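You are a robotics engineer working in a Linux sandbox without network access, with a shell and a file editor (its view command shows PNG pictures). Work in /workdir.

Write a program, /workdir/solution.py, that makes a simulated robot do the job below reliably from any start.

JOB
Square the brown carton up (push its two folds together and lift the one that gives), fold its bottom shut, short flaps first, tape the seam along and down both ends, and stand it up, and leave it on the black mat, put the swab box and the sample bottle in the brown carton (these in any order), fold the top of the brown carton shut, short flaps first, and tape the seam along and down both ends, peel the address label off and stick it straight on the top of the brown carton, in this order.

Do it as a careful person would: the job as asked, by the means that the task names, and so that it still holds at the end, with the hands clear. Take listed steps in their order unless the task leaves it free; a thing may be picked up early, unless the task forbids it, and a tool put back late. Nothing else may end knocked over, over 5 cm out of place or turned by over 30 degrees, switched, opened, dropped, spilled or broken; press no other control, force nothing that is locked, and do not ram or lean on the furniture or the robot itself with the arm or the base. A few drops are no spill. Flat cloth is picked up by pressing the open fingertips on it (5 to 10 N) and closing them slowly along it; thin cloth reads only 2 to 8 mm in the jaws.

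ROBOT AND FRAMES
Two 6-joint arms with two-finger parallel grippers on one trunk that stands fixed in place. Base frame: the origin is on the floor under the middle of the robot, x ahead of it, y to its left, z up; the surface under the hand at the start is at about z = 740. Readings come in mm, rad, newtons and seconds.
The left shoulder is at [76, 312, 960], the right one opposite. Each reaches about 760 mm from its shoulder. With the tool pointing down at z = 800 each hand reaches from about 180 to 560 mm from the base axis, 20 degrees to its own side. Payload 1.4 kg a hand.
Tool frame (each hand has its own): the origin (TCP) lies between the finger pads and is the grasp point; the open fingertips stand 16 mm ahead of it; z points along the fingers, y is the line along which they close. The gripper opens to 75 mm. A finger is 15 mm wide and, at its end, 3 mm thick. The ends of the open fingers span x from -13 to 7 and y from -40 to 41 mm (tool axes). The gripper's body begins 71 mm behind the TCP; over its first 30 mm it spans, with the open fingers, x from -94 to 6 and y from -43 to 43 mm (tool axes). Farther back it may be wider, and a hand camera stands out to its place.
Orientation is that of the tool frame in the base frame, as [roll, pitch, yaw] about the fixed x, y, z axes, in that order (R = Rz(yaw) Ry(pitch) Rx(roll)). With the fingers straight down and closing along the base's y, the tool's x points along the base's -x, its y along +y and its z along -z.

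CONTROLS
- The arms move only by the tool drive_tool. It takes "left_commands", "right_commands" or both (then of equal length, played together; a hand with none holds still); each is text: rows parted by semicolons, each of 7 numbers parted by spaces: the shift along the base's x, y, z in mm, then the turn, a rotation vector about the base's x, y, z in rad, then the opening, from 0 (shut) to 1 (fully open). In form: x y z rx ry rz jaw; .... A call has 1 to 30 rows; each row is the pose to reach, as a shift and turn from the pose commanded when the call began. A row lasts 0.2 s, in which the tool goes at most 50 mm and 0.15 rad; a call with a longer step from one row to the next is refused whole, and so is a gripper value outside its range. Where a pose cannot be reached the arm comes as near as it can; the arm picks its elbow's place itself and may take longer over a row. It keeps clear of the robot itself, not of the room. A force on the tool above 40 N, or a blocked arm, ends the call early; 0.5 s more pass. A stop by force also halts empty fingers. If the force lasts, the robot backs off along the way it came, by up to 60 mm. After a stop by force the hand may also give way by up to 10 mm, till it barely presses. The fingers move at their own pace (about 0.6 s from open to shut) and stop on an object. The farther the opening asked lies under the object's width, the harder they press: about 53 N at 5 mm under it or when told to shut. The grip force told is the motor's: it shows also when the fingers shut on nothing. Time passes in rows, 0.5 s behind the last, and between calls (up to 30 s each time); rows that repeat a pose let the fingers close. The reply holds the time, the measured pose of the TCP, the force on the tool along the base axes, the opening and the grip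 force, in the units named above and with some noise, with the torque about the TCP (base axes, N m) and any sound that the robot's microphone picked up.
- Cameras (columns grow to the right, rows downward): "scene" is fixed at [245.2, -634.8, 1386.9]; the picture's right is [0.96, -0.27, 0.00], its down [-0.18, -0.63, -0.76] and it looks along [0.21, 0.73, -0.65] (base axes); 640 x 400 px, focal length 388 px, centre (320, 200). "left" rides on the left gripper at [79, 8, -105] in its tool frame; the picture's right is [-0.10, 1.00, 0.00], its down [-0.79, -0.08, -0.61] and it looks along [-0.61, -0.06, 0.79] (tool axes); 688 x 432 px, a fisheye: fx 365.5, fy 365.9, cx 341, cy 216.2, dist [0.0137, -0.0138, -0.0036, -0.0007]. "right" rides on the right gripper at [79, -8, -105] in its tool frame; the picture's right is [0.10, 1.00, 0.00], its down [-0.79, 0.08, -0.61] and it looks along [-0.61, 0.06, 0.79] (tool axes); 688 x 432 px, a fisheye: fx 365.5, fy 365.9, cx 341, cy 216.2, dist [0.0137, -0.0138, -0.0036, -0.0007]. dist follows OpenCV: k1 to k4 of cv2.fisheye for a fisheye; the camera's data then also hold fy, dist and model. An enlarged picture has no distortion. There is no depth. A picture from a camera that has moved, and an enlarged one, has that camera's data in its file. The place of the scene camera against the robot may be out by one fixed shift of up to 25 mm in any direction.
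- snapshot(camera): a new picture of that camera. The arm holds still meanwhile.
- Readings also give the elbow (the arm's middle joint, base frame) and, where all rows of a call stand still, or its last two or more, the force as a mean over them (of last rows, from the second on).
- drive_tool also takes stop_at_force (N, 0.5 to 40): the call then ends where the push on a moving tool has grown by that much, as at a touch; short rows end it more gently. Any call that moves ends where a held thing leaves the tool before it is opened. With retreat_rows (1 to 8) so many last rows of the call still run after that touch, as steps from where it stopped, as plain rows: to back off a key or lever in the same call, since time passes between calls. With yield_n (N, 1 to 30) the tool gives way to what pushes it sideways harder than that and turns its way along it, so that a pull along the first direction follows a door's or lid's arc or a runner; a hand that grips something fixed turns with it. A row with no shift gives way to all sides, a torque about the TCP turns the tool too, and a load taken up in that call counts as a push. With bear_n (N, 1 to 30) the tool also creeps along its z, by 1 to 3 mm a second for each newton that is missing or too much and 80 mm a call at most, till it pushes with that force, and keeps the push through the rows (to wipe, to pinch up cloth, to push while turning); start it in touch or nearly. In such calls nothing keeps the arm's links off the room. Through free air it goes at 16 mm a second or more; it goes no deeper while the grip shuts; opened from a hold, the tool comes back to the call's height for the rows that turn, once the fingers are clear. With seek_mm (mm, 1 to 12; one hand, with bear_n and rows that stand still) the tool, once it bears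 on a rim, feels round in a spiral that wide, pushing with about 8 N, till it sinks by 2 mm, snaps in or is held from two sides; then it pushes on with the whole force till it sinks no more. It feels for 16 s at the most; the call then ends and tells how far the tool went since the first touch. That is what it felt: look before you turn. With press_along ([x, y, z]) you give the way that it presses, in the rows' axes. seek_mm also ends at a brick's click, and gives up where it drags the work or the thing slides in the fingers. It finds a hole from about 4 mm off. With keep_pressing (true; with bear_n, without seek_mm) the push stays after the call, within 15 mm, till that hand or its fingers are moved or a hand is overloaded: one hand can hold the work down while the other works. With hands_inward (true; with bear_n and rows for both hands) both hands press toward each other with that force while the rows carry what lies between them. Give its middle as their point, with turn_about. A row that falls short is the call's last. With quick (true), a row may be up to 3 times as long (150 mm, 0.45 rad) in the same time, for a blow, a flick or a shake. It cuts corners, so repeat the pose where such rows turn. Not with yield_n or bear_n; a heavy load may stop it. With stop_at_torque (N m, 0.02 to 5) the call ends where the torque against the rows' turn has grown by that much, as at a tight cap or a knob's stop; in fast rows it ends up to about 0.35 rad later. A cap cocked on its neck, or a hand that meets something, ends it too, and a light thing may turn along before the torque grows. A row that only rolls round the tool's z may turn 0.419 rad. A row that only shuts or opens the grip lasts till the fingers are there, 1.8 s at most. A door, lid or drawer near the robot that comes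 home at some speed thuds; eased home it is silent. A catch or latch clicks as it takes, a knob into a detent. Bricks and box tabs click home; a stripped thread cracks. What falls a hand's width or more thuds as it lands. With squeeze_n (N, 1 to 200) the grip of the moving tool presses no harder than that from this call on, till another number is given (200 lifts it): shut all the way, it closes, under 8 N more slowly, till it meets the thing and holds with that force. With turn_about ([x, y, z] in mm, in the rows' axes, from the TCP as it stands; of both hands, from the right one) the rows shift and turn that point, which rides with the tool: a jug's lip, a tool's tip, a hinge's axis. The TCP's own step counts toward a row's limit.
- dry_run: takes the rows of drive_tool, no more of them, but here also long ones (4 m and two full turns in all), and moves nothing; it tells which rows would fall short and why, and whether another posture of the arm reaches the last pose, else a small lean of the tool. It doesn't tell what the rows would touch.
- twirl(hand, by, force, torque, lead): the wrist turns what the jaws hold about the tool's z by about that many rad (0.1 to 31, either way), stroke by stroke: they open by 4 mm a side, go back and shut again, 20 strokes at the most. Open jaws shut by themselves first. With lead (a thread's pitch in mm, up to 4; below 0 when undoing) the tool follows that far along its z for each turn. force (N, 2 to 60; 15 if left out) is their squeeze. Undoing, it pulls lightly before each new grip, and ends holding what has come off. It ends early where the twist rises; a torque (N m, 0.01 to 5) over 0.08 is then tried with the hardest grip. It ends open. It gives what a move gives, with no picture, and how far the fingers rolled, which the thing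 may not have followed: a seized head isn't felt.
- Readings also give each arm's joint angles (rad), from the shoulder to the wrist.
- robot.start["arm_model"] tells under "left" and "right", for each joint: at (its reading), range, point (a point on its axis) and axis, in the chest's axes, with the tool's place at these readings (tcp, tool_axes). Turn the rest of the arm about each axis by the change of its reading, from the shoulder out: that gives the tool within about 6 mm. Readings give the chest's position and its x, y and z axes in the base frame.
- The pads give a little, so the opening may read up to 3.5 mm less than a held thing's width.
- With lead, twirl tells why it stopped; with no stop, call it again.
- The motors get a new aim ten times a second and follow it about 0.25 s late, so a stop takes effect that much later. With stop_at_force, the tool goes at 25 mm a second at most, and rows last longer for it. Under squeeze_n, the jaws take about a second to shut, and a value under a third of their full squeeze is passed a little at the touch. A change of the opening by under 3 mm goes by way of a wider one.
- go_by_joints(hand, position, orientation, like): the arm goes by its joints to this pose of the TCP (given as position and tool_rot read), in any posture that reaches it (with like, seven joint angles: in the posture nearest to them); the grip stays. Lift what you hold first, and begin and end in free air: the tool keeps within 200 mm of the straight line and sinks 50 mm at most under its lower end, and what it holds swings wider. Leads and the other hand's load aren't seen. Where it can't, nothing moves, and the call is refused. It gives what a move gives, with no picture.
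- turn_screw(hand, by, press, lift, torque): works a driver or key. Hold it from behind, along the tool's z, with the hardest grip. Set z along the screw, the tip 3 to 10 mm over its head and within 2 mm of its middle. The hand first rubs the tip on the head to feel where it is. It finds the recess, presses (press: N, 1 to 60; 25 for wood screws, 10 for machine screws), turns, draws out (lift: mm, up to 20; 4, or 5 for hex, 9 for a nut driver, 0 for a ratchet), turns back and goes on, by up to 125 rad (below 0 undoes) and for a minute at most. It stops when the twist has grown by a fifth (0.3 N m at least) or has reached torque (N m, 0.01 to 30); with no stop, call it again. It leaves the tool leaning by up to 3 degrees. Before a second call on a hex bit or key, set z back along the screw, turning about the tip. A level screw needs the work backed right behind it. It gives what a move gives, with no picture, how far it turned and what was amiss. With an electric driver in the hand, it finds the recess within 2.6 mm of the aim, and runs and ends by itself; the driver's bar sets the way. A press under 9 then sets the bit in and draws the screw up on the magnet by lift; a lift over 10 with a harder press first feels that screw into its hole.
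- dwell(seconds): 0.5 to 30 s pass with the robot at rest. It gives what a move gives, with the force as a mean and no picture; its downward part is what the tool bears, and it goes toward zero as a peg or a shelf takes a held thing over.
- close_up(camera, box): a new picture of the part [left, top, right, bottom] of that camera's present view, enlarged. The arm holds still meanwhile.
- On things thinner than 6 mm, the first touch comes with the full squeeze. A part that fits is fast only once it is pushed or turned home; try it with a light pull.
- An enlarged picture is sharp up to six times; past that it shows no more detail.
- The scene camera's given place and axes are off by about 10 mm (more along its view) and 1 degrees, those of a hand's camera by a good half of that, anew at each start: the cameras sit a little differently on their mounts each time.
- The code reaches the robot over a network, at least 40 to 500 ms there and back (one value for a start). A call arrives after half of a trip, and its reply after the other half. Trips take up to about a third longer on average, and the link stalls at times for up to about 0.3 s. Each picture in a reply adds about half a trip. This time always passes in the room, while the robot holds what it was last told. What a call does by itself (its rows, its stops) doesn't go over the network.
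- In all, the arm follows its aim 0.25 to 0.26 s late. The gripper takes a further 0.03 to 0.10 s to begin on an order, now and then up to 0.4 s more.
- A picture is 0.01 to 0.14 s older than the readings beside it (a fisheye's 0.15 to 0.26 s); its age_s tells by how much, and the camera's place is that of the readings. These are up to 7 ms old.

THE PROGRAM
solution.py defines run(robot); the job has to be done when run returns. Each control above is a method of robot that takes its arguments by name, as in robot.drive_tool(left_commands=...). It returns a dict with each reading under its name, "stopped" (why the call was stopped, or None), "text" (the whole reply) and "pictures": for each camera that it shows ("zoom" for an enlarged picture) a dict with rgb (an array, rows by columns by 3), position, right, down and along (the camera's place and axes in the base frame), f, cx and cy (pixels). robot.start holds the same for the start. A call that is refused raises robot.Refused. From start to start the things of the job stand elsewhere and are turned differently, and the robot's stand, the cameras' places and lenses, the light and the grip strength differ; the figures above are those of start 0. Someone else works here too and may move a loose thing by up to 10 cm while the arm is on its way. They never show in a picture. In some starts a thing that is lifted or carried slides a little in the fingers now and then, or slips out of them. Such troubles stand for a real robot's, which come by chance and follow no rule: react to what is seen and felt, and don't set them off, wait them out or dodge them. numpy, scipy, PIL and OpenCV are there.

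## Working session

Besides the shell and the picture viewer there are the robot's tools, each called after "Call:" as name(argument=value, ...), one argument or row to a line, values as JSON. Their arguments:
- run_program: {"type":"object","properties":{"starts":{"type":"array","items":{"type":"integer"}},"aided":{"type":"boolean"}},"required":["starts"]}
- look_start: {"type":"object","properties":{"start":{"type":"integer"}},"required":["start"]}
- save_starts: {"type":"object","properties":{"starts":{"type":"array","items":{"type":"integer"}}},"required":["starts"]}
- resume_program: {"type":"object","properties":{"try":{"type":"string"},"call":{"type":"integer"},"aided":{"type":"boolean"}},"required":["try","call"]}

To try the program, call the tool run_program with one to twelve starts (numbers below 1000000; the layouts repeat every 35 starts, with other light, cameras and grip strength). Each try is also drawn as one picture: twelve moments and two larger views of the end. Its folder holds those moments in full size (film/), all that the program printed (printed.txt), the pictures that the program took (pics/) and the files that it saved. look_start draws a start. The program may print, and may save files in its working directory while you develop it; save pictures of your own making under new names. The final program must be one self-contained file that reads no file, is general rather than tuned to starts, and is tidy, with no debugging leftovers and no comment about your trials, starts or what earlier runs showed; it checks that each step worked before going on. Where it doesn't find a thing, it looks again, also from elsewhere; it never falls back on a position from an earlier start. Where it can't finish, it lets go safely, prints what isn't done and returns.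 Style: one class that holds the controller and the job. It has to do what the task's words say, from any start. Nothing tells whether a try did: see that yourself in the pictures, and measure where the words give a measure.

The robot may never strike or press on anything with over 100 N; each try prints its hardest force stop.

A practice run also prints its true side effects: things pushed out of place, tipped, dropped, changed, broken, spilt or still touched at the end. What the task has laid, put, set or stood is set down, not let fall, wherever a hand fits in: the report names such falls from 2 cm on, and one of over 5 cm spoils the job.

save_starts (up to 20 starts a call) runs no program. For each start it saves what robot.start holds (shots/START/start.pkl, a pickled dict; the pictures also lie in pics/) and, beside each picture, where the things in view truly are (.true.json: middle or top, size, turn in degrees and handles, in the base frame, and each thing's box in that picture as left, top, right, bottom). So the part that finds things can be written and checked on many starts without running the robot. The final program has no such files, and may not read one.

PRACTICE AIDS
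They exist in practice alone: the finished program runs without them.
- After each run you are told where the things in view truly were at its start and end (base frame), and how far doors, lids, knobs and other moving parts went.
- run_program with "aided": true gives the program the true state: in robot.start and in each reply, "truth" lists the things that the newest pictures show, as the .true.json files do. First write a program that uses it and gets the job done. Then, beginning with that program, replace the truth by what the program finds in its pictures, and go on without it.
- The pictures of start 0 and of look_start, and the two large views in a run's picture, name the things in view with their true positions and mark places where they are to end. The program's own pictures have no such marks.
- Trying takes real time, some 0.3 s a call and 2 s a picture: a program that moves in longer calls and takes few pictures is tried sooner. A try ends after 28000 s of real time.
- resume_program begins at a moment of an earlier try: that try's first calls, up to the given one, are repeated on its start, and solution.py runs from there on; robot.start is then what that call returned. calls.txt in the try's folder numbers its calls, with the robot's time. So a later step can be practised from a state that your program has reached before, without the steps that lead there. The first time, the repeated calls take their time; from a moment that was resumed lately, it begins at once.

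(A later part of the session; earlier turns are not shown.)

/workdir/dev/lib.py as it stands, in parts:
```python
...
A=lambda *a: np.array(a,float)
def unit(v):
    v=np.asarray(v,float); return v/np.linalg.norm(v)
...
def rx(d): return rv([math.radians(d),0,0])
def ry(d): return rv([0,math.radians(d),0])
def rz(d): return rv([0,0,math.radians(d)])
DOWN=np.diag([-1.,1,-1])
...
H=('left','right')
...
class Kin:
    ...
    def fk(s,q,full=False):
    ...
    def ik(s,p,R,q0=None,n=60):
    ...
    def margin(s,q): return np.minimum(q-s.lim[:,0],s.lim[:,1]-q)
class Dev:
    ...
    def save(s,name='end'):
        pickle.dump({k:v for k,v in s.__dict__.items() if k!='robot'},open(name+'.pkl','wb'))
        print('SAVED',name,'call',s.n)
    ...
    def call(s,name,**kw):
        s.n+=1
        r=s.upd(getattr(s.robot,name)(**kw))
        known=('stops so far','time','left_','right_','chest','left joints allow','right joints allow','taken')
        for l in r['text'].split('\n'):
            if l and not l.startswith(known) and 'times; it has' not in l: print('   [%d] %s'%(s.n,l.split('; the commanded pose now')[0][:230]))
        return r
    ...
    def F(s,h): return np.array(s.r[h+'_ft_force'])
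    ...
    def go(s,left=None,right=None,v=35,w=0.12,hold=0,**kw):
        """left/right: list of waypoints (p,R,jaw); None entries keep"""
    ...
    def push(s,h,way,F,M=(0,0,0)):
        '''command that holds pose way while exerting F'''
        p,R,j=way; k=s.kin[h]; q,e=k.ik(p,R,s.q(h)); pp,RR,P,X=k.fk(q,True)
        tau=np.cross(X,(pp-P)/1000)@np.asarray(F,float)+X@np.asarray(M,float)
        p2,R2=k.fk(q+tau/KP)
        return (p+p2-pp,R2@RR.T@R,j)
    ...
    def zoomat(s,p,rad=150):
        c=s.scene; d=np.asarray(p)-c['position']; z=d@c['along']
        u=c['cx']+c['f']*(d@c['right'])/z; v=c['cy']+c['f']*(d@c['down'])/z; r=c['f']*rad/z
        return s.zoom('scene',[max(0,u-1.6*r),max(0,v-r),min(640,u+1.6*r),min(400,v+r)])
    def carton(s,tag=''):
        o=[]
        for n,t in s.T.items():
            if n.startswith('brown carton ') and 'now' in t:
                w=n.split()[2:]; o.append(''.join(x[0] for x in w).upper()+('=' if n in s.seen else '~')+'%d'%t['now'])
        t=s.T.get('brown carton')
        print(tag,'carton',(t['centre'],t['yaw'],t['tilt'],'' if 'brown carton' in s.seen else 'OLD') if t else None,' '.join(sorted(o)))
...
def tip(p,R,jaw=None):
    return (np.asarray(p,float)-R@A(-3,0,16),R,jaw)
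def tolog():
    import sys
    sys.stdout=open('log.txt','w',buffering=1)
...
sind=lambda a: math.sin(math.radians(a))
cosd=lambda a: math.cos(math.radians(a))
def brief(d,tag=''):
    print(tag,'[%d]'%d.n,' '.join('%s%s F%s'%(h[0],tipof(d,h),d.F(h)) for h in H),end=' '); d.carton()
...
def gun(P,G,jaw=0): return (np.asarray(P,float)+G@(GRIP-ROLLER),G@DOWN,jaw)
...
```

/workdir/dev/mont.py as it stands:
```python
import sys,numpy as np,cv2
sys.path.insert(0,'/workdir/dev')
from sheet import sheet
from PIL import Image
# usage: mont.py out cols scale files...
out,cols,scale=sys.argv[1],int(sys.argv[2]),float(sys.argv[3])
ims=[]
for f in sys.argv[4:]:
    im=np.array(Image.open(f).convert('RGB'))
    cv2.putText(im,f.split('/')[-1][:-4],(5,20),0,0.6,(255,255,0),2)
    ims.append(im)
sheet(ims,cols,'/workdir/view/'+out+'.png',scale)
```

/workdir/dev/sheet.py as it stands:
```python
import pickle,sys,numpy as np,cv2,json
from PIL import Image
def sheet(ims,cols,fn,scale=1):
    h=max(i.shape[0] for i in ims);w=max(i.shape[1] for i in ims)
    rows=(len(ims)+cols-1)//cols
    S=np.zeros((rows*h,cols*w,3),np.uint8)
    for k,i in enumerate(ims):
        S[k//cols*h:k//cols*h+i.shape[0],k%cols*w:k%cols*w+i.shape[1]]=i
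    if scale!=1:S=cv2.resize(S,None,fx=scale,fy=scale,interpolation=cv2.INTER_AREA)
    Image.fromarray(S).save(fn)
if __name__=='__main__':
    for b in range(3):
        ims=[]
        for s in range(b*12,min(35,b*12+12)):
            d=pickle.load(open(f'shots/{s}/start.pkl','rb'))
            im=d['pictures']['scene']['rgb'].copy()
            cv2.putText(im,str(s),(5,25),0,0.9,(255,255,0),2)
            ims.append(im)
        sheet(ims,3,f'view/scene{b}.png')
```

View /workdir/view/a.png

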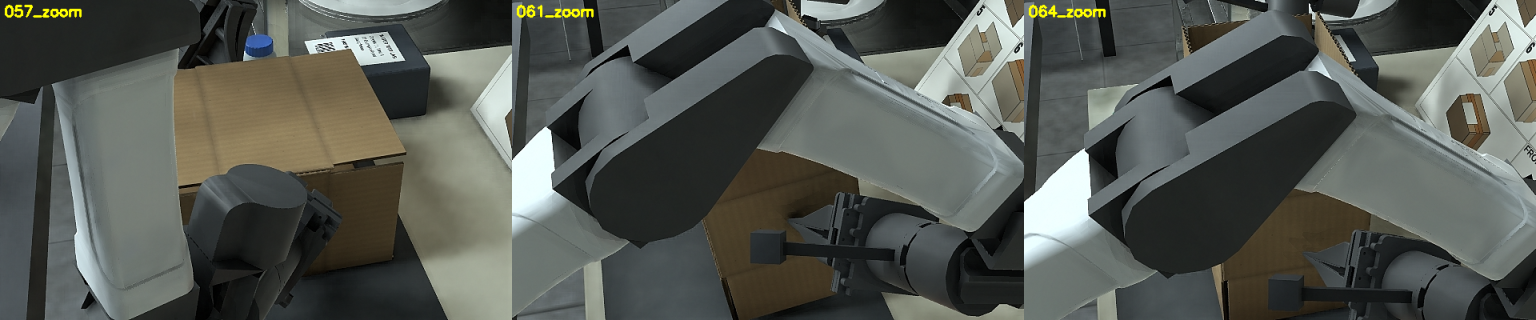

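```bash
cd /workdir; ls runs/026_start3/film; python3 - <<'E'
import sys; sys.path.insert(0,'/workdir/dev')
from rect import *
import glob
f=sorted(glob.glob('/workdir/runs/026_start3/film/*.png'))
print([cv2.imread(x).shape for x in f][:3])
E
python3 dev/mont.py a 3 0.8 runs/026_start3/film/0[12]*.png shots/3/pics/*scene.png shots/3/pics/*left.png shots/0/pics/*scene.png shots/12/pics/*scene.png
```

```text
00_96s.png
01_96s.png
02_105s.png
03_105s.png
04_105s.png
05_105s.png
06_111s.png
07_111s.png
08_111s.png
09_111s.png
10_116s.png
11_116s.png
[(400, 640, 3), (400, 640, 3), (400, 640, 3)]
```

View /workdir/view/a.png

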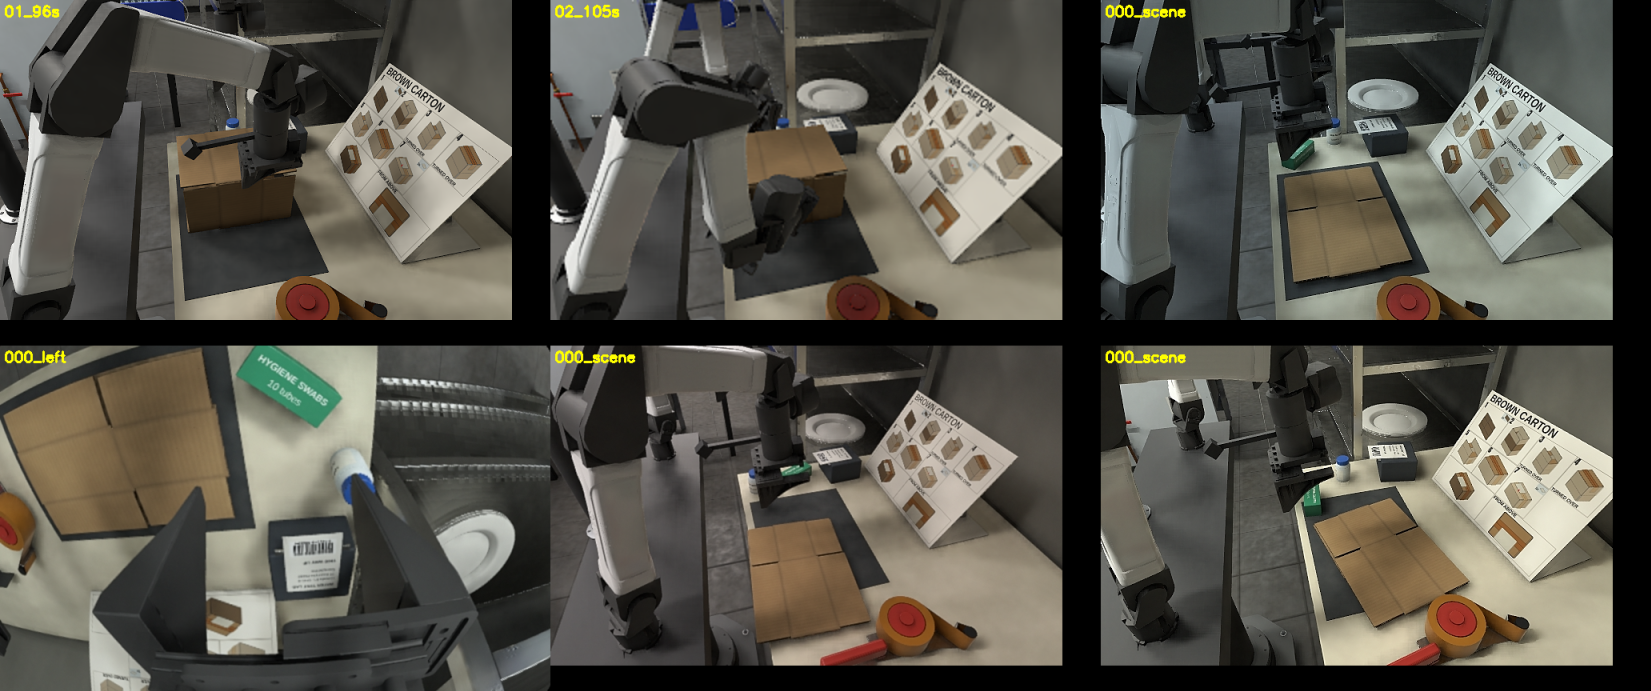

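```bash
cd /workdir
cat > dev/shots.py <<'E'
import sys,glob; sys.path.insert(0,'/workdir/dev')
from rect import *
def truth(n):
    T={}
    for f in glob.glob('/workdir/shots/%d/pics/*.true.json'%n):
        j=json.load(open(f))
        for t in (j if isinstance(j,list) else j.get('things',[])): T[t['name']]=t
    return T
def cam(n,c='scene'): return json.load(open('/workdir/shots/%d/pics/000_%s.json'%(n,c)))
def img(n,c='scene'): return cv2.imread('/workdir/shots/%d/pics/000_%s.png'%(n,c))
def mat(n):
    t=truth(n).get('black mat'); return None if t is None else A(*(t.get('top') or t.get('centre'))[:2],0)
E
cd dev; python3 - <<'E'
from shots import *
print(truth(3)['black mat'])
for n in range(35):
    m=mat(n); st=pickle.load(open('/workdir/shots/%d/start.pkl'%n,'rb'))
    print(n,m[:2],np.round(A(*cam(n)['position'])-m).astype(int).tolist(),'L',np.round(st['left_position']).astype(int).tolist(),'R',np.round(st['right_position']).astype(int).tolist())
E
```

```text
{'name': 'black mat', 'top': [385.0, 0.0, 742.0], 'size': [390.0, 290.0], 'yaw': -90.0}
0 [435. -50.] [-190, -585, 1387] L [251, 474, 974] R [312, -114, 975]
1 [435. -50.] [-313, -442, 1466] L [333, 212, 975] R [265, -66, 1015]
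2 [485.   0.] [-249, -449, 1538] L [314, 240, 1017] R [269, -46, 975]
3 [385.   0.] [-101, -608, 1354] L [313, 241, 975] R [273, -13, 975]
4 [435. -50.] [-302, -772, 1722] L [252, 473, 975] R [262, -75, 1023]
5 [435. -50.] [-193, -503, 1435] L [243, 486, 976] R [259, -85, 1014]
6 [335.   0.] [-221, -555, 1466] L [254, 303, 1001] R [272, -13, 976]
7 [385.   0.] [-529, 958, 1494] L [332, 214, 974] R [265, -66, 975]
8 [435.   0.] [-383, -644, 1756] L [285, 274, 974] R [270, -42, 975]
9 [435. -50.] [-318, -447, 1517] L [243, 486, 974] R [264, -74, 1018]
10 [485.   0.] [-160, -448, 1536] L [301, 255, 1031] R [271, -39, 974]
11 [485. -50.] [-298, -749, 1724] L [240, 484, 1023] R [317, -107, 975]
12 [ 485. -100.] [-159, -578, 1401] L [266, 458, 974] R [296, -154, 976]
13 [435. -50.] [-163, -552, 1503] L [341, 200, 974] R [319, -103, 975]
14 [385. -50.] [-147, -536, 1482] L [287, 171, 1025] R [264, -70, 976]
15 [485.   0.] [-390, -833, 1610] L [232, 491, 1017] R [269, -50, 1003]
16 [ 535. -150.] [-211, -455, 1619] L [284, 432, 974] R [291, -162, 1032]
17 [435.   0.] [-92, -474, 1568] L [204, 511, 1034] R [268, -50, 975]
18 [335. -50.] [-300, 1371, 1746] L [314, 236, 975] R [271, -45, 975]
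19 [ 485. -100.] [-355, -778, 1768] L [256, 466, 973] R [258, -88, 1016]
20 [435. -50.] [-241, -509, 1497] L [287, 172, 1000] R [265, -70, 976]
21 [435.  50.] [-824, 1112, 1810] L [318, 358, 1025] R [272, -27, 975]
22 [385.   0.] [-231, -630, 1322] L [291, 265, 975] R [272, -25, 1001]
23 [435. -50.] [-173, 714, 1534] L [235, 492, 974] R [318, -104, 975]
24 [385.  50.] [-706, 1521, 2210] L [297, 338, 976] R [274, 1, 976]
25 [ 485. -150.] [-93, -948, 1615] L [280, 432, 972] R [342, -196, 975]
26 [335. -50.] [-424, 1078, 1492] L [301, 143, 1007] R [312, -119, 976]
27 [435. -50.] [-76, 770, 1310] L [293, 161, 975] R [264, -72, 975]
28 [435.  50.] [-150, -569, 1401] L [325, 389, 975] R [273, 26, 975]
29 [385. -50.] [-150, -500, 1406] L [226, 497, 1016] R [265, -66, 974]
30 [435. -50.] [-128, -585, 1402] L [234, 489, 1015] R [270, -42, 975]
31 [335.  50.] [-473, 831, 1707] L [284, 278, 1012] R [273, -5, 975]
32 [485.   0.] [-329, -674, 1712] L [310, 244, 1022] R [266, -62, 975]
33 [ 485. -100.] [-119, -493, 1496] L [247, 477, 974] R [320, -94, 975]
34 [485.  50.] [-127, -528, 1593] L [192, 524, 976] R [272, -20, 976]
```

```bash
cd /workdir/dev; python3 - <<'E'
from shots import *
L=[cv2.resize(np.clip(255*(img(n)/255.)**.7,0,255).astype('u1'),None,fx=1.2,fy=1.2) for n in (25,17,26,27,23,15)]
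cv2.imwrite('../view/a.png',np.vstack([np.hstack(L[i:i+2]) for i in(0,2,4)]))
E
```

```text
(no output)
```

View /workdir/view/a.png

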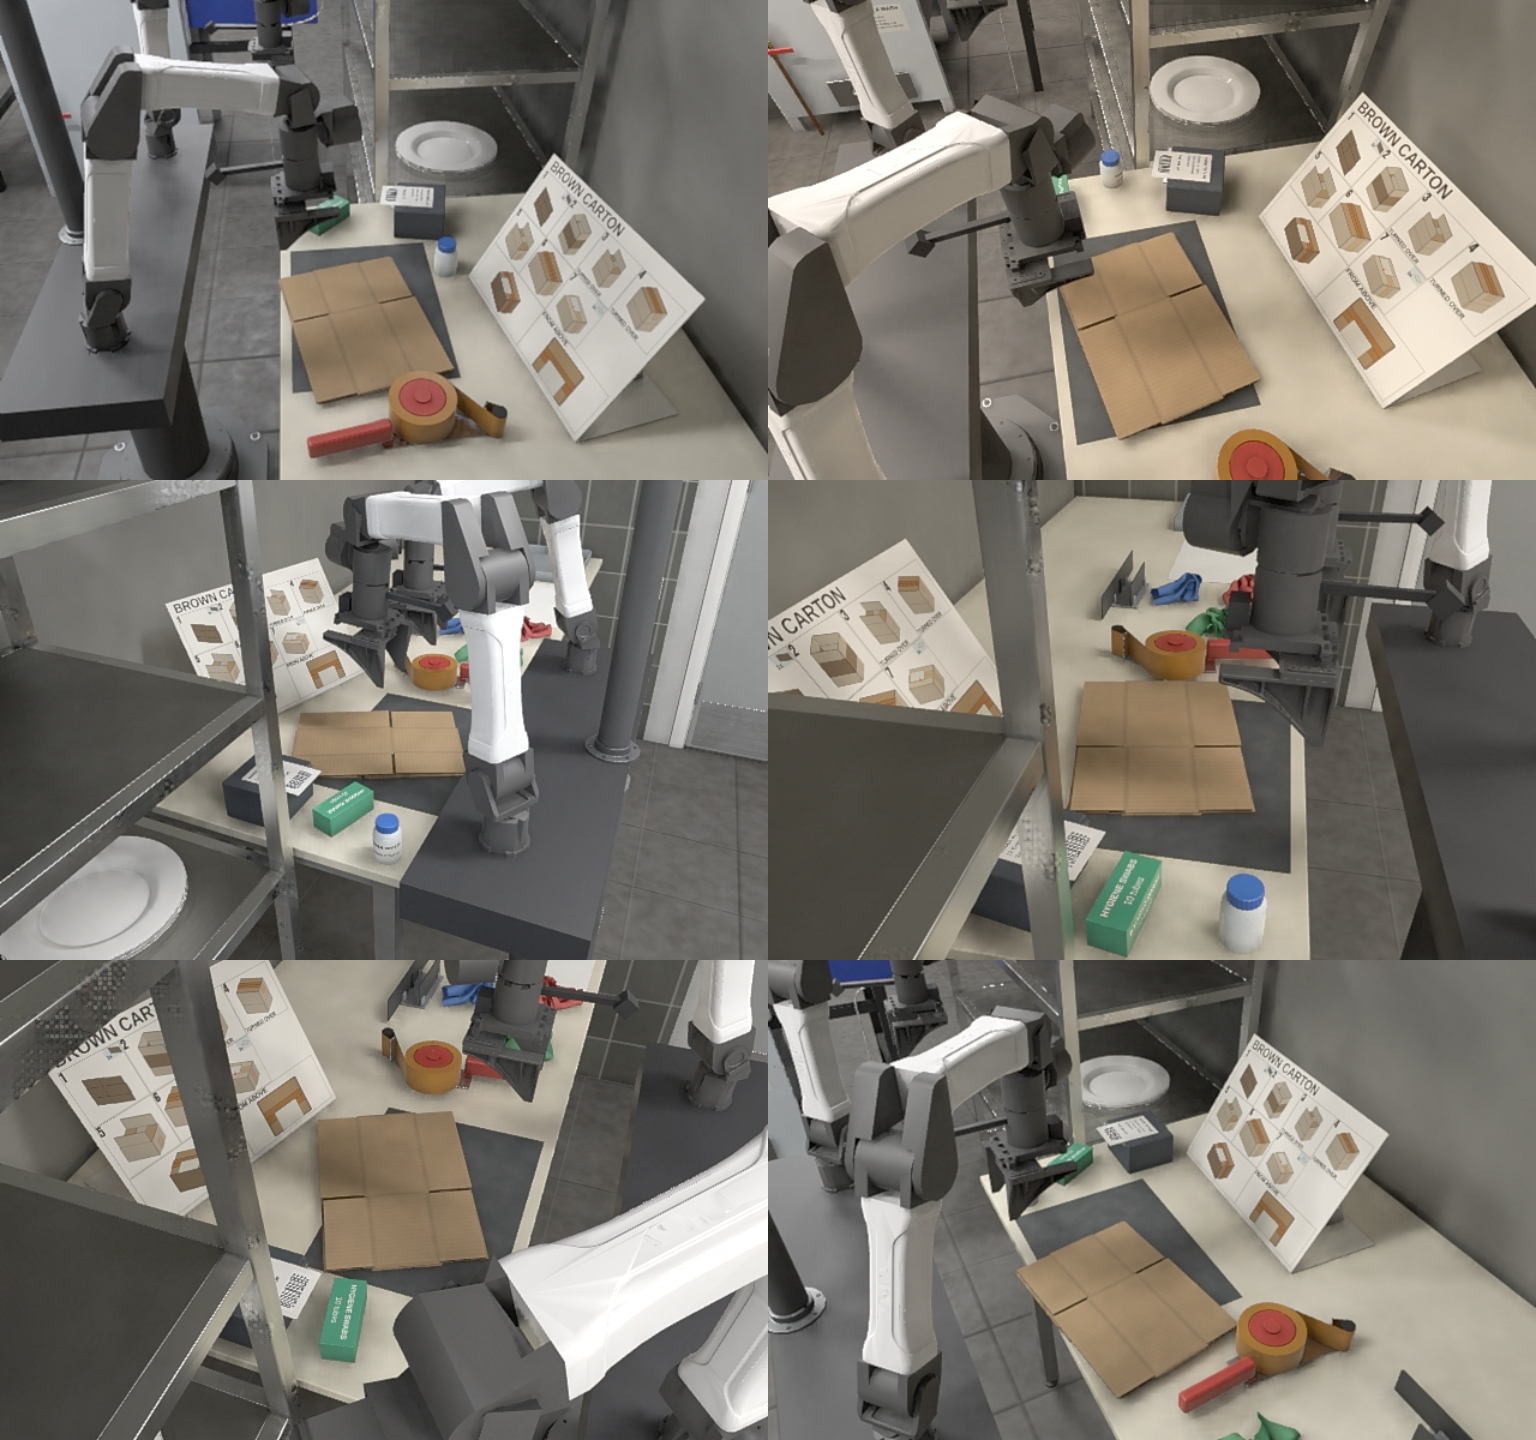

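```bash
cd /workdir/dev; python3 - <<'E'
from shots import *
def tri(obs,rel=True):
    Am=np.zeros((3,3));b=np.zeros(3);rays=[]
    for n,(u,v) in obs.items():
        c=cam(n);o=A(*c['position'])-(mat(n) if rel else 0); d=unit(A(*c['along'])+A(*c['right'])*(u/1.2-c['cx'])/c['f']+A(*c['down'])*(v/1.2-c['cy'])/c['f'])
        P=np.eye(3)-np.outer(d,d);Am+=P;b+=P@o;rays.append((o,P))
    x=np.linalg.solve(Am,b); return x,[round(np.linalg.norm(P@(x-o))) for o,P in rays]
print('shelf corner',tri({25:(378,76),17:(360,30),26:(262,217),27:(262,262),23:(250,292),15:(304,60)}))
print('card TL',tri({25:(556,155),17:(594,94),26:(165,120),15:(487,75)}))
print('card TR',tri({25:(705,298),26:(318,78),27:(137,60),15:(620,175)}))
print('card BL',tri({25:(469,273),17:(491,217),15:(422,205)}))
print('card BR',tri({25:(577,440),17:(616,405),15:(525,311),23:(338,141)}))
print('table corner',tri({26:(400,408),15:(211,216)}))
print('plat RF',tri({25:(166,400),27:(1368-768,125),23:(645,85)},False))
print('plat LF',tri({25:(212,125),26:(401,400),17:(965-768,140)},False))
for n in range(35):
    T=truth(n); m=mat(n); o=[]
    for k in ('brown carton','red tape gun','swab box','sample bottle','address label','green tea towel'):
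        t=T.get(k); o.append('%4d %4d %4d'%(*(A(*t['centre'])-m)[:2],t.get('yaw',0)) if t else ' '*14)
    print('%2d'%n,'%3d %4d'%tuple(m[:2]),'|'.join(o))
E
```

```text
shelf corner (array([  69.6,  395.5, 1047.8]), [6, 33, 3, 12, 23, 13])
card TL (array([ 401.1,  168.8, 1020.5]), [57, 16, 54, 17])
card TR (array([ 431.9, -250.6,  991.8]), [61, 85, 81, 62])
card BL (array([279.3, 228.5, 663.5]), [43, 16, 28])
card BR (array([ 297.9, -247.5,  724.2]), [78, 40, 76, 12])
table corner (array([-158.3,  375.6,  739.2]), [23, 23])
plat RF (array([ 172.8, -446. ,  866.4]), [7, 32, 33])
plat LF (array([154.7, 413.6, 859.8]), [18, 7, 23])
 0 435  -50  -53  -37  -94|              |  30  284   28|-113  254  -44| 156  280  -86|              
 1 435  -50  -65   45  -90|              |  46  273  -66| -47  295   81| 171  278  -96|              
 2 485    0               |  29 -296   10| -37  270 -179|-127  228  -94| 155  275  -90|              
 3 385    0   -5   70  -90|              | -78  259   50|  40  329   29| 155  275  -90|              
 4 435  -50    0  -17  -32|  23 -293   10|  22  265  145|-110  288  128| 175  250  -69|              
 5 435  -50   21   22  -64|  46 -293   12|  57  274   73| -50  263    8| 146  280  -93|              
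 6 335    0  -14   80  -84|              |  18  259  -20|-114  312 -179| 191  285  -92|              
 7 385    0   17   -6  -91|  81 -333    0|  -6  278  112|-134  243  -80| 179  248  -73|              
 8 435    0   -5   70  -90|              |  68  287   88| -72  324   83| 155  275  -90|              
 9 435  -50    2   11  -91|  29 -298   11|  43  270 -127| -69  270  110| 155  275  -90|              
10 485    0  -29   59  -69|  48 -293   12|  64  243    3|-103  289  124| 168  289  -90|              
11 485  -50   24    9 -118|              |  19  286  103| -67  307 -122| 133  281  -97|              
12 485 -100   13   17  -78|              |-113  177  -97|   0  278 -139| 142  279 -101|              
13 435  -50   10   15  -81|              |  29  282  136| -70  264  -14| 162  274  -92|              
14 385  -50   22   38  -57|  43 -319    4|  57  267   22| -75  264  122| 165  279  -90|              
15 485    0  -58  -36  -81|              |  19  291 -150|-101  235   72| 150  279  -91|              
16 535 -150    5  -53 -116|              |   7  315  166| -50  229 -141| 170  263 -101|              
17 435    0   -9   51  -79|              |-116  285  -91|   0  338   79| 134  278 -110|              
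18 335  -50   22   23  -99|  29 -296   10|  32  273    3| -89  270   87| 191  261  -89|              
19 485 -100    0   39  -78|              |  71  261   86| -28  289   78| 159  272  -97|              
20 435  -50   -7   23  -68|  46 -321    4| -35  301   17|  66  228  -93| 184  263 -105|              
21 435   50   -5   70  -90|  29 -296   10|  41  244 -137|-136  285   43| 155  275  -90|              
22 385    0   -5   70  -90|              |  -2  231 -176|-129  332 -107| 155  275  -90|              
23 435  -50   36   59  -65|  58 -316    5|  41  272  102|-111  260 -165| 138  286  -90|              
24 385   50   14   40  -98| 110 -324    3|  14  274   91| -69  256 -113| 103  281  -88|              
25 485 -150  -32   25  -79|              | -58  295 -136| 174   94 -168| 119  270 -102|              
26 335  -50    8   -5   26|  27 -302    8|  26  263   72| -83  322 -164| 134  283  -91|              
27 435  -50   39   24  -79|  29 -300   10|  31  288 -100| -93  296    4| 125  272 -101|              
28 435   50   -5   70  -90|              | -76  283    9|  51  320  -50| 155  275  -90|              
29 385  -50   11   60 -107|              |  57  275  -18| -70  277 -132| 169  273  -88|              
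30 435  -50   26   39 -104|              |  27  291   83|-121  261  -89| 130  275  -98|              
31 335   50  -10   14  -89|  36 -298   14|  85  298  -89|-104  302 -145| 184  256  -81|              
32 485    0               |  29 -296   10| -15  242 -171| 192  172  -76| 155  275  -90|              
33 485 -100   -5   70  -90|              |  17  292 -168|-105  338  -66| 155  275  -90|              
34 485   50               |  38 -318    6|  25  278  146| -96  269 -112| 150  278  -87|              
```

```bash
cd /workdir
cat >> dev/lib.py <<'E'
SG={'left':1,'right':-1}
def pinch(d,C,half,pit,F,yaw=0,tilt=58):
    Y=rz(yaw)@A(0,1,0); o={}
    for h,s in SG.items():
        R=rz(yaw)@ry(-pit)@rx(-s*tilt)@DOWN
        o[h]=d.push(h,tip(C+s*Y*half,R,0),-s*Y*F)
    return o
def both(d,L,**k): return d.go(left=[x['left'] for x in L],right=[x['right'] for x in L],**k)
E
cat > solution.py <<'E'
import sys; sys.path.insert(0,'/workdir/dev')
from lib import *
def run(robot):
    tolog()
    d=Dev(robot,'/workdir/runs/026_start3/stood.pkl')
    C=A(417.5,-19.5,909.5)
    def sf(a,F,off=0,r=50):
        o={}
        for h,s in SG.items():
            u=A(0,-s*sind(a),cosd(a)); n=A(0,s*cosd(a),sind(a))
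            R=ry(-8)@rx(-s*np.interp(a,[0,90,135],[50,25,18]))@DOWN
            o[h]=d.push(h,tip(C+A(-35,s*101.5,0)+u*r+n*(2.5+off),R,0),-n*F)
        return o
    both(d,[sf(0,0,25)]); both(d,[sf(0,0,0)],v=8); brief(d)
    for a in (30,60,90):
        both(d,[sf(a-15,2),sf(a,2)],v=7,hold=2); brief(d,a)
    both(d,[sf(a,0) for a in(75,60,45,30,20)],v=7,hold=2); brief(d,'back')
    both(d,[sf(a,2) for a in(45,60,75,90,105,120)],v=7,hold=2); brief(d,120)
    both(d,[sf(a,2) for a in(135,145)],v=7,hold=2); brief(d,145)
    both(d,[sf(a,0) for a in(120,105,90,75,60)],v=7,hold=2); brief(d,'back'); d.zoomat(C,170)
    d.save('short')
E
```

```text
(no output)
```

Call:
resume_program(
  try="runs/026_start3",
  call=47,
  aided=true,
)

```text
start 3: the program ran to its end; ended at 139 s after 10 calls; force stops 0; side effects: none; picture: runs/027_start3/film.png
truly, at the start (base frame, mm): brown carton middle [380.0, 70.0, 744.0], turned -90.0 degrees; black mat top [385.0, 0.0, 742.0], turned -90.0 degrees; swab box middle [307.0, 259.0, 760.0], turned 50.0 degrees; brown carton inside top [335.0, 70.0, 815.0], turned -90.0 degrees; sample bottle middle [425.0, 329.0, 777.0], turned 29.0 degrees; address label middle [540.0, 275.0, 815.0], turned -90.0 degrees; brown carton back bottom flap middle [294.0, -70.0, 753.0], turned to 0.0 degrees (shut 90.0, open 0.0); brown carton front bottom flap middle [294.0, 70.0, 744.0], turned to 0.0 degrees (shut 90.0, open 0.0); brown carton right bottom flap middle [298.0, -100.0, 746.0], turned to -0.0 degrees (shut 90.0, open 0.0); brown carton left bottom flap middle [298.0, 100.0, 750.0], turned to 0.0 degrees (shut 90.0, open 0.0); brown carton back wall middle [380.0, -70.0, 753.0], turned to 178.0 degrees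 (shut 90.0, open 0.0); brown carton right wall middle [380.0, -100.0, 746.0], turned to 2.0 degrees (shut 90.0, open 0.0); brown carton left wall middle [380.0, 100.0, 750.0], turned to 2.0 degrees (shut 90.0, open 0.0); brown carton back top flap middle [466.0, -70.0, 753.0], turned to 0.0 degrees (shut 90.0, open 0.0); brown carton left top flap middle [462.0, 100.0, 750.0], turned to 0.0 degrees (shut 90.0, open 0.0); brown carton right top flap middle [462.0, -100.0, 746.0], turned to -0.0 degrees (shut 90.0, open 0.0)
truly, at the end (base frame, mm): brown carton middle [348.0, -18.0, 863.0], turned -90.0 degrees; swab box middle [307.0, 261.0, 760.0], turned 49.0 degrees; brown carton inside top [420.0, -18.0, 908.0], turned -90.0 degrees; sample bottle middle [425.0, 329.0, 777.0], turned 29.0 degrees; address label middle [540.0, 275.0, 815.0], turned -90.0 degrees; brown carton right bottom flap middle [421.0, -86.0, 919.0], turned to 75.8 degrees (shut 90.0, open 0.0); brown carton left bottom flap middle [419.0, 48.0, 920.0], turned to 74.8 degrees (shut 90.0, open 0.0); brown carton front bottom flap middle [349.0, -18.0, 950.0], turned to 0.2 degrees (shut 90.0, open 0.0); brown carton right wall middle [421.0, -121.0, 863.0], turned to 88.6 degrees (shut 90.0, open 0.0); brown carton left wall middle [420.0, 83.0, 863.0], turned to 88.6 degrees (shut 90.0, open 0.0); brown carton back bottom flap middle [492.0, -20.0, 950.0], turned to 0.0 degrees (shut 90.0, open 0.0); brown carton back wall middle [492.0, -20.0, 863.0], turned to 91.4 degrees (shut 90.0, open 0.0); brown carton right top flap middle [421.0, -121.0, 781.0], turned to 0.3 degrees (shut 90.0, open 0.0); brown carton left top flap middle [420.0, 82.0, 781.0], turned to 1.2 degrees (shut 90.0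, open 0.0); brown carton front top flap middle [351.0, -18.0, 777.0], turned to 4.2 degrees (shut 90.0, open 0.0); brown carton back top flap middle [492.0, -20.0, 777.0], turned to -0.2 degrees (shut 90.0, open 0.0)
truly, parts that move: brown carton back bottom flap turns from 90 (shut) to 0 (open) degrees: 0 at the start, 0 to 0 on the way, 0 at the end; brown carton front bottom flap turns from 90 (shut) to 0 (open) degrees: 0 at the start, 0 to 0.2 on the way, 0.2 at the end; brown carton right bottom flap turns from 90 (shut) to 0 (open) degrees: -0 at the start, -0 to 142.7 on the way, 75.8 at the end; brown carton left bottom flap turns from 90 (shut) to 0 (open) degrees: 0 at the start, 0 to 140.7 on the way, 74.8 at the end; brown carton back wall turns from 90 (shut) to 0 (open) degrees: 178 at the start, 89.8 to 178 on the way, 91.4 at the end; brown carton right wall turns from 90 (shut) to 0 (open) degrees: 2 at the start, 2 to 90.2 on the way, 88.6 at the end; brown carton left wall turns from 90 (shut) to 0 (open) degrees: 2 at the start, 2 to 90.2 on the way, 88.6 at the end; brown carton back top flap turns from 90 (shut) to 0 (open) degrees: 0 at the start, -1.3 to 0 on the way, -0.2 at the end
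```

```bash
cd /workdir; W=250 C=3 S=.8 K=1 ./last
```

```text
/workdir/runs/027_start3
 [49] l[380.7  86.7 958.1] F[0.7 0.9 0.4] r[ 382.9 -123.3  959.1] F[ 2.5 -0.9 -0.2]  carton ([348.0, -19.0, 863.0], -89.0, 90, '') BBF=0 BTF=-1 BW=90 FBF=0 FTF=4 LBF=1 LTF=1 LW=89 RBF=0 RTF=0 RW=89
30 [50] l[379.8  63.3 952.1] F[-0.1  4.8  3.3] r[ 382.8 -100.3  953.5] F[-0.9 -5.5  2.2]  carton ([349.0, -19.0, 863.0], -89.0, 90, '') BBF=0 BTF=0 BW=90 FBF=0 FTF=4 LBF=29 LTF=1 LW=89 RBF=27 RTF=0 RW=89
60 [51] l[379.6  45.6 934.2] F[-0.5  3.3  2.5] r[382.7 -82.1 936.2] F[ 0.5 -2.7  2.6]  carton ([349.0, -19.0, 863.0], -89.0, 90, '') BBF=0 BTF=0 BW=90 FBF=0 FTF=4 LBF=61 LTF=1 LW=89 RBF=59 RTF=0 RW=89
90 [52] l[379.4  39.1 910. ] F[-1.8  3.1  3.2] r[382.7 -75.4 911.6] F[-2.4 -3.1  3.1]  carton ([349.0, -19.0, 863.0], -89.0, 90, '') BBF=0 BTF=0 BW=90 FBF=0 FTF=4 LBF=93 LTF=1 LW=89 RBF=92 RTF=0 RW=89
back [53] l[381.1  68.8 955.7] F[ 0.4 -0.9 -2.2] r[ 383.  -105.6  957.2] F[-0.6 -0.4 -1. ]  carton ([348.0, -18.0, 863.0], -90.0, 90, '') BBF=0 BTF=0 BW=91 FBF=0 FTF=4 LBF=48 LTF=1 LW=88 RBF=47 RTF=0 RW=88
120 [54] l[380.8  38.3 886.3] F[ 1.1 -1.8  3.5] r[383.5 -75.6 889. ] F[-0.4 -0.2  3.3]  carton ([348.0, -18.0, 863.0], -90.0, 90, '') BBF=0 BTF=0 BW=91 FBF=0 FTF=4 LBF=119 LTF=1 LW=88 RBF=118 RTF=0 RW=88
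145 [55] l[381.5  50.7 869.6] F[ 1.4 -3.   1.8] r[384.  -88.7 870.5] F[0.5 3.1 2.6]  carton ([348.0, -18.0, 863.0], -90.0, 90, '') BBF=0 BTF=0 BW=91 FBF=0 FTF=4 LBF=140 LTF=1 LW=88 RBF=142 RTF=0 RW=88
back [56] l[380.3  42.9 934.8] F[ 3.3 -0.6  0.5] r[383.4 -78.4 935.4] F[ 0.5 -0.3 -0.7]  carton ([348.0, -18.0, 863.0], -90.0, 90, '') BBF=0 BTF=0 BW=91 FBF=0 FTF=4 LBF=74 LTF=1 LW=88 RBF=75 RTF=0 RW=88
SAVED short call 57
```

```bash
cd /workdir
cat > dev/geo.py <<'E'
import sys; sys.path.insert(0,'/workdir/dev')
from lib import *
K=pickle.load(open('/workdir/runs/018_start3/gun.pkl','rb'))['kin']
def hand(jaw=0):
    S=[]
    for s in(1,-1):
        for z,x0,x1,t in((14,-3,6,1.5),(6,-10,6,2),(-2,-17,6,2.5),(-12,-25,6,3.5),(-24,-33,4,5.5),(-38,-44,2,8),(-52,-75,0,11)):
            for x in np.linspace(x0,x1,int((x1-x0)/max(7,t*1.5))+2): S.append((x,s*(jaw*37.5+t),z,t))
    for x in np.linspace(-81,-3,5):
        for y in np.linspace(-29,29,4): S.append((x,y,-76,15))
    for z in(-105,-130,-155): S.append((-40,0,z,30))
    S.append((-78,0,-100,16))
    for x in(0,15,30,45,60,75): S.append((x,0,-125,7))
    S.append((93,0,-122,18))
    return np.array(S,float)
HS={}
def body(k,q,jaw=0):
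    p,R,P,X=k.fk(q,True); j=round(jaw,1)
    if j not in HS: HS[j]=hand(j)
    h=HS[j]; S=[np.c_[p+h[:,:3]@R.T,h[:,3]]]
    W=p+R@A(-44,0,-185)
    for a,b,r,n in((P[1],P[2],42,6),(P[2],P[3],40,8),(P[3],W,34,3),(W,W+X[4]*70,33,3)):
        S.append(np.c_[np.linspace(a,b,n),np.full(n,r)])
    return np.vstack(S)
def gunballs(P,G):
    S=[(141,-50,z,12.5) for z in(-15,0,15)]+[(125,-30,z,7) for z in(-20,0,20)]+[(x,-17,0,17) for x in range(-140,-30,20)]
    S+=[(37+30*cosd(a),7.5+30*sind(a),0,31) for a in range(0,360,45)]+[(105,-30,0,22)]
    S=np.array(S,float); return np.c_[P+(S[:,:3]-ROLLER)@G.T,S[:,3]]
def gap(a,b): return (np.linalg.norm(a[:,None,:3]-b[None,:,:3],axis=2)-a[:,None,3]-b[None,:,3]).min()
def boxgap(S,c,half,R=np.eye(3)):
    d=np.abs((S[:,:3]-c)@R)-half
    return (np.linalg.norm(np.maximum(d,0),axis=1)+np.minimum(d.max(1),0)-S[:,3]).min()
def solve(h,p,R,q0=None):
    k=K[h]; o=(-9,None)
    for s in ([q0] if q0 is not None else [])+[A(0,.5,1.6,.5,a,0) for a in(1.57,.8,2.3)]:
        q,e=k.ik(p,R,s,40); m=k.margin(q).min() if e<1 else -e/200
        if m>o[0]: o=(m,q)
        if m>0: break
    return o
def rack(S,M): return boxgap(S,A(M[0]+355,M[1]+680,1000),A(300,300,1000))
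def plat(S): return boxgap(S[:-20],A(0,0,840),A(168,440,28))
E
cat > dev/s4.py <<'E'
from geo import *
import itertools
CASES=[(A(380,0,913),(335,50)),(A(420,-50,913),(435,-50)),(A(462,-150,913),(535,-150)),(A(415,20,913),(485,50))]
def lf(C,h,side,a,pit,tilt,r=55):
    u=A(-side*sind(a),0,cosd(a)); n=A(side*cosd(a),0,sind(a))
    R=ry(-pit)@rx(-SG[h]*tilt)@DOWN
    return tip(C+A(side*71.5,0,0)+u*r+n*(4+ (4 if side>0 else 2)*cosd(a)),R)[:2]
res=[]
for far in H:
  near=H[far=='left']
  for pf,tf,pn,tn in itertools.product((10,20,30),(35,50,60),(40,55),(20,35,50)):
    m=9;g=99;rk=999
    for C,M in CASES:
      for dz in(0,-70):
        for a in(0,90):
            m1,q1=solve(far,*lf(C+Z*dz,far,1,a,pf,tf)); m2,q2=solve(near,*lf(C+Z*dz,near,-1,a,pn,tn))
            b1=body(K[far],q1);b2=body(K[near],q2); m=min(m,m1,m2); g=min(g,gap(b1,b2)); rk=min(rk,rack(b1,M),rack(b2,M))
    res.append((round(m,2),round(g),round(rk),far,pf,tf,pn,tn))
for r in sorted(res,reverse=True)[:25]: print(r)
E
cd dev; time python3 s4.py
```

```text
(np.float64(0.76), 13, 289, 'right', 30, 35, 40, 20)
(np.float64(0.67), 20, 289, 'right', 30, 50, 40, 20)
(np.float64(0.65), 21, 163, 'left', 30, 60, 40, 20)
(np.float64(0.58), 20, 181, 'left', 30, 50, 40, 20)
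(np.float64(0.57), 21, 163, 'left', 30, 60, 40, 35)
(np.float64(0.57), 20, 267, 'right', 30, 50, 40, 35)
(np.float64(0.57), 20, 181, 'left', 30, 50, 40, 35)
(np.float64(0.57), 17, 267, 'right', 30, 35, 40, 35)
(np.float64(0.56), 20, 298, 'right', 30, 50, 55, 20)
(np.float64(0.56), 17, 298, 'right', 30, 35, 55, 20)
(np.float64(0.54), 21, 298, 'right', 20, 50, 55, 20)
(np.float64(0.54), 21, 289, 'right', 20, 50, 40, 20)
(np.float64(0.54), 21, 267, 'right', 20, 50, 40, 35)
(np.float64(0.5), 20, 298, 'right', 20, 35, 55, 20)
(np.float64(0.5), 19, 267, 'right', 20, 35, 40, 35)
(np.float64(0.5), 16, 289, 'right', 20, 35, 40, 20)
(np.float64(0.48), 22, 298, 'right', 20, 60, 55, 20)
(np.float64(0.48), 21, 298, 'right', 30, 60, 55, 20)
(np.float64(0.48), 21, 289, 'right', 30, 60, 40, 20)
(np.float64(0.48), 21, 289, 'right', 20, 60, 40, 20)
(np.float64(0.48), 21, 267, 'right', 30, 60, 40, 35)
(np.float64(0.48), 21, 267, 'right', 20, 60, 40, 35)
(np.float64(0.45), 21, 231, 'right', 30, 60, 40, 50)
(np.float64(0.45), 21, 231, 'right', 20, 60, 40, 50)
(np.float64(0.45), 21, 231, 'right', 20, 50, 40, 50)
real	0m8.236s
user	0m8.290s
sys	0m0.064s
```

```bash
cd /workdir; cat > solution.py <<'E'
import sys; sys.path.insert(0,'/workdir/dev')
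from lib import *
def run(robot):
    tolog()
    d=Dev(robot,'/workdir/runs/027_start3/short.pkl')
    C=A(420.5,-19,913)
    RS={'right':ry(-20)@rx(50)@DOWN,'left':ry(-40)@rx(-25)@DOWN}
    def lf(a,F,off=0,r=55):
        o={}
        for h,side in(('left',-1),('right',1)):
            u=A(-side*sind(a),0,cosd(a)); n=A(side*cosd(a),0,sind(a))
            o[h]=d.push(h,tip(C+A(side*71.5,0,0)+u*r+n*(3+4*cosd(a)+off),RS[h],0),-n*F)
        return o
    d.go(left=[tip(C+A(-35,70,95),ry(-20)@rx(-30)@DOWN),tip(C+A(-95,60,95),RS['left']),lf(0,0,20)['left']],right=[tip(C+A(-35,-70,95),ry(-15)@rx(35)@DOWN),tip(C+A(95,0,95),RS['right']),lf(0,0,20)['right']])
    both(d,[lf(0,0)],v=6); brief(d)
    for a in (15,30,60,90):
        both(d,[lf(a-7,4),lf(a,4)],v=7,hold=2); brief(d,a)
    both(d,[lf(90,8)],v=7,hold=2); brief(d,'8N'); d.zoomat(C,170); d.save('long')
    both(d,[lf(a,0,5) for a in(75,60,45,30,20)],v=7,hold=2); brief(d,'back')
    d.call('dwell',seconds=10); brief(d)
    d.save('creased')
E
```

```text
(no output)
```

Call:
resume_program(
  try="runs/027_start3",
  call=57,
  aided=true,
)

```text
start 3: the program ran to its end; ended at 169 s after 10 calls; force stops 0; side effects: lab carton front bottom is still touched; lab carton back bottom is still touched; picture: runs/028_start3/film.png
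truly, at the start (base frame, mm): brown carton middle [380.0, 70.0, 744.0], turned -90.0 degrees; black mat top [385.0, 0.0, 742.0], turned -90.0 degrees; swab box middle [307.0, 259.0, 760.0], turned 50.0 degrees; brown carton inside top [335.0, 70.0, 815.0], turned -90.0 degrees; sample bottle middle [425.0, 329.0, 777.0], turned 29.0 degrees; address label middle [540.0, 275.0, 815.0], turned -90.0 degrees; brown carton back bottom flap middle [294.0, -70.0, 753.0], turned to 0.0 degrees (shut 90.0, open 0.0); brown carton front bottom flap middle [294.0, 70.0, 744.0], turned to 0.0 degrees (shut 90.0, open 0.0); brown carton right bottom flap middle [298.0, -100.0, 746.0], turned to -0.0 degrees (shut 90.0, open 0.0); brown carton left bottom flap middle [298.0, 100.0, 750.0], turned to 0.0 degrees (shut 90.0, open 0.0); brown carton back wall middle [380.0, -70.0, 753.0], turned to 178.0 degrees (shut 90.0, open 0.0); brown carton right wall middle [380.0, -100.0, 746.0], turned to 2.0 degrees (shut 90.0, open 0.0); brown carton left wall middle [380.0, 100.0, 750.0], turned to 2.0 degrees (shut 90.0, open 0.0); brown carton back top flap middle [466.0, -70.0, 753.0], turned to 0.0 degrees (shut 90.0, open 0.0); brown carton left top flap middle [462.0, 100.0, 750.0], turned to 0.0 degrees (shut 90.0, open 0.0); brown carton right top flap middle [462.0, -100.0, 746.0], turned to -0.0 degrees (shut 90.0, open 0.0)
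truly, at the end (base frame, mm): brown carton middle [334.0, 2.0, 878.0], turned -100.0 degrees; swab box middle [307.0, 261.0, 760.0], turned 49.0 degrees; brown carton inside top [409.0, -11.0, 915.0], turned -100.0 degrees; sample bottle middle [425.0, 329.0, 777.0], turned 29.0 degrees; address label middle [540.0, 275.0, 815.0], turned -90.0 degrees; brown carton front bottom flap middle [346.0, 1.0, 964.0], turned to 4.6 degrees (shut 90.0, open 0.0); brown carton back bottom flap middle [478.0, -25.0, 950.0], turned to 8.8 degrees (shut 90.0, open 0.0); brown carton right bottom flap middle [399.0, -78.0, 927.0], turned to 77.3 degrees (shut 90.0, open 0.0); brown carton back wall middle [475.0, -26.0, 864.0], turned to 91.1 degrees (shut 90.0, open 0.0); brown carton left bottom flap middle [422.0, 54.0, 926.0], turned to 74.4 degrees (shut 90.0, open 0.0); brown carton right wall middle [387.0, -112.0, 873.0], turned to 88.9 degrees (shut 90.0, open 0.0); brown carton left wall middle [423.0, 88.0, 869.0], turned to 88.9 degrees (shut 90.0, open 0.0); brown carton front top flap middle [325.0, 2.0, 793.0], turned to -0.2 degrees (shut 90.0, open 0.0); brown carton right top flap middle [378.0, -112.0, 791.0], turned to 0.3 degrees (shut 90.0, open 0.0); brown carton left top flap middle [414.0, 87.0, 787.0], turned to 1.2 degrees (shut 90.0, open 0.0); carton leaflet middle [779.0, 0.0, 873.0], turned -90.0 degrees
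truly, parts that move: brown carton back bottom flap turns from 90 (shut) to 0 (open) degrees: 0 at the start, 0 to 13.6 on the way, 8.8 at the end; brown carton front bottom flap turns from 90 (shut) to 0 (open) degrees: 0 at the start, 0 to 13.4 on the way, 4.6 at the end; brown carton right bottom flap turns from 90 (shut) to 0 (open) degrees: -0 at the start, -0 to 143.5 on the way, 77.3 at the end; brown carton left bottom flap turns from 90 (shut) to 0 (open) degrees: 0 at the start, 0 to 139.7 on the way, 74.4 at the end; brown carton back wall turns from 90 (shut) to 0 (open) degrees: 178 at the start, 90 to 178 on the way, 91.1 at the end; brown carton right wall turns from 90 (shut) to 0 (open) degrees: 2 at the start, 2 to 90 on the way, 88.9 at the end; brown carton left wall turns from 90 (shut) to 0 (open) degrees: 2 at the start, 2 to 90 on the way, 88.9 at the end; brown carton back top flap turns from 90 (shut) to 0 (open) degrees: 0 at the start, -0.2 to 19.6 on the way, 19.6 at the end
```

```bash
cd /workdir; W=250 C=3 S=.8 K=1 ./last
```

```text
/workdir/runs/028_start3
 [59] l[339.2 -16.2 966.1] F[-2.6  2.1 -0.6] r[501.7 -19.1 966.9] F[5.  0.3 0.3]  carton ([339.0, -16.0, 863.0], -91.0, 90, '') BBF=1 BTF=0 BW=92 FBF=0 FTF=4 LBF=74 LTF=1 LW=87 RBF=76 RTF=0 RW=87
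15 [60] l[353.1 -16.6 966.6] F[-7.5  2.8  2. ] r[489.1 -19.1 965.7] F[ 8.1 -0.7  0.8]  carton ([341.0, -15.0, 863.0], -93.0, 90, '') BBF=11 BTF=0 BW=90 FBF=10 FTF=4 LBF=74 LTF=1 LW=89 RBF=76 RTF=0 RW=89
30 [61] l[360.5 -18.2 964.5] F[-12.7   5.7  10.2] r[494.5 -22.9 964.8] F[13.8 -0.2  2.1]  carton ([347.0, -17.0, 863.0], -94.0, 90, '') BBF=11 BTF=2 BW=90 FBF=12 FTF=1 LBF=74 LTF=1 LW=90 RBF=76 RTF=0 RW=90
60 [62] l[358.9 -20.3 932.4] F[-17.3   2.   10.7] r[498.7 -23.  963.2] F[13.7 -4.  11. ]  carton ([351.0, -16.0, 863.0], -95.0, 90, '') BBF=12 BTF=4 BW=90 FBF=12 FTF=0 LBF=75 LTF=1 LW=89 RBF=76 RTF=0 RW=89
90 [63] l[373.5 -27.8 913.1] F[-17.3   1.6  15.6] r[518.6 -24.  959.5] F[17.7 -7.1 17.9]  carton ([370.0, -17.0, 861.0], -95.0, 91, '') BBF=13 BTF=18 BW=90 FBF=12 FTF=-13 LBF=76 LTF=1 LW=89 RBF=76 RTF=0 RW=89
8N [64] l[373.2 -25.7 908.1] F[-16.3   0.6  15.1] r[519.6 -24.7 957.8] F[15.9 -6.2 21.7]  carton ([371.0, -17.0, 861.0], -95.0, 91, '') BBF=13 BTF=19 BW=90 FBF=13 FTF=-14 LBF=76 LTF=1 LW=89 RBF=76 RTF=0 RW=89
SAVED long call 65
back [66] l[342.6 -11.7 956.5] F[-2.5 -0.6 -1.3] r[494.3 -20.9 968.2] F[-0.4  0.   0.8]  carton ([334.0, 2.0, 878.0], -100.0, 96, '') BBF=8 BTF~19 BW=91 FBF=4 FTF=0 LBF=74 LTF=1 LW=88 RBF=77 RTF=0 RW=88
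 [67] l[343.  -12.  956.9] F[ 0.  -0.7 -0.7] r[494.6 -21.  968.2] F[ 0.8 -1.3  0.6]  carton ([334.0, 2.0, 878.0], -100.0, 96, '') BBF=8 BTF~19 BW=91 FBF=4 FTF=0 LBF=74 LTF=1 LW=88 RBF=77 RTF=0 RW=88
SAVED creased call 67
```

```bash
cd /workdir; cat > solution.py <<'E'
import sys; sys.path.insert(0,'/workdir/dev')
from lib import *
def run(robot):
    tolog()
    d=Dev(robot,'/workdir/runs/027_start3/short.pkl')
    C=A(420,-19,909.5)
    def sf(a,F,off=0,r=50):
        o={}
        for h,s in SG.items():
            u=A(0,-s*sind(a),cosd(a)); n=A(0,s*cosd(a),sind(a))
            R=ry(-8)@rx(-s*np.interp(a,[0,90,135,165],[50,25,15,0]))@DOWN
            o[h]=d.push(h,tip(C+A(-35,s*101.5,0)+u*r+n*(2.5+off),R,0),-n*F)
        return o
    def br(t): print(t,'%.0f'%d.r['time'],[d.T['brown carton %s bottom flap'%h]['now'] for h in H],d.F('left'),d.F('right'))
    d.call('dwell',seconds=10); br('rest')
    for top,wait in((141,0),(141,10),(141,20),(155,0),(165,0),(165,10)):
        both(d,[sf(a,2) for a in(75,90,105,120,135,top)],v=7,hold=2); br(top)
        if wait: d.call('dwell',seconds=wait); br('held')
        both(d,[sf(a,0) for a in(135,120,105,90,75,60)],v=7,hold=2); br('  back')
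    d.call('dwell',seconds=20); br('rest'); d.carton()
    d.save('short')
E
```

```text
(no output)
```

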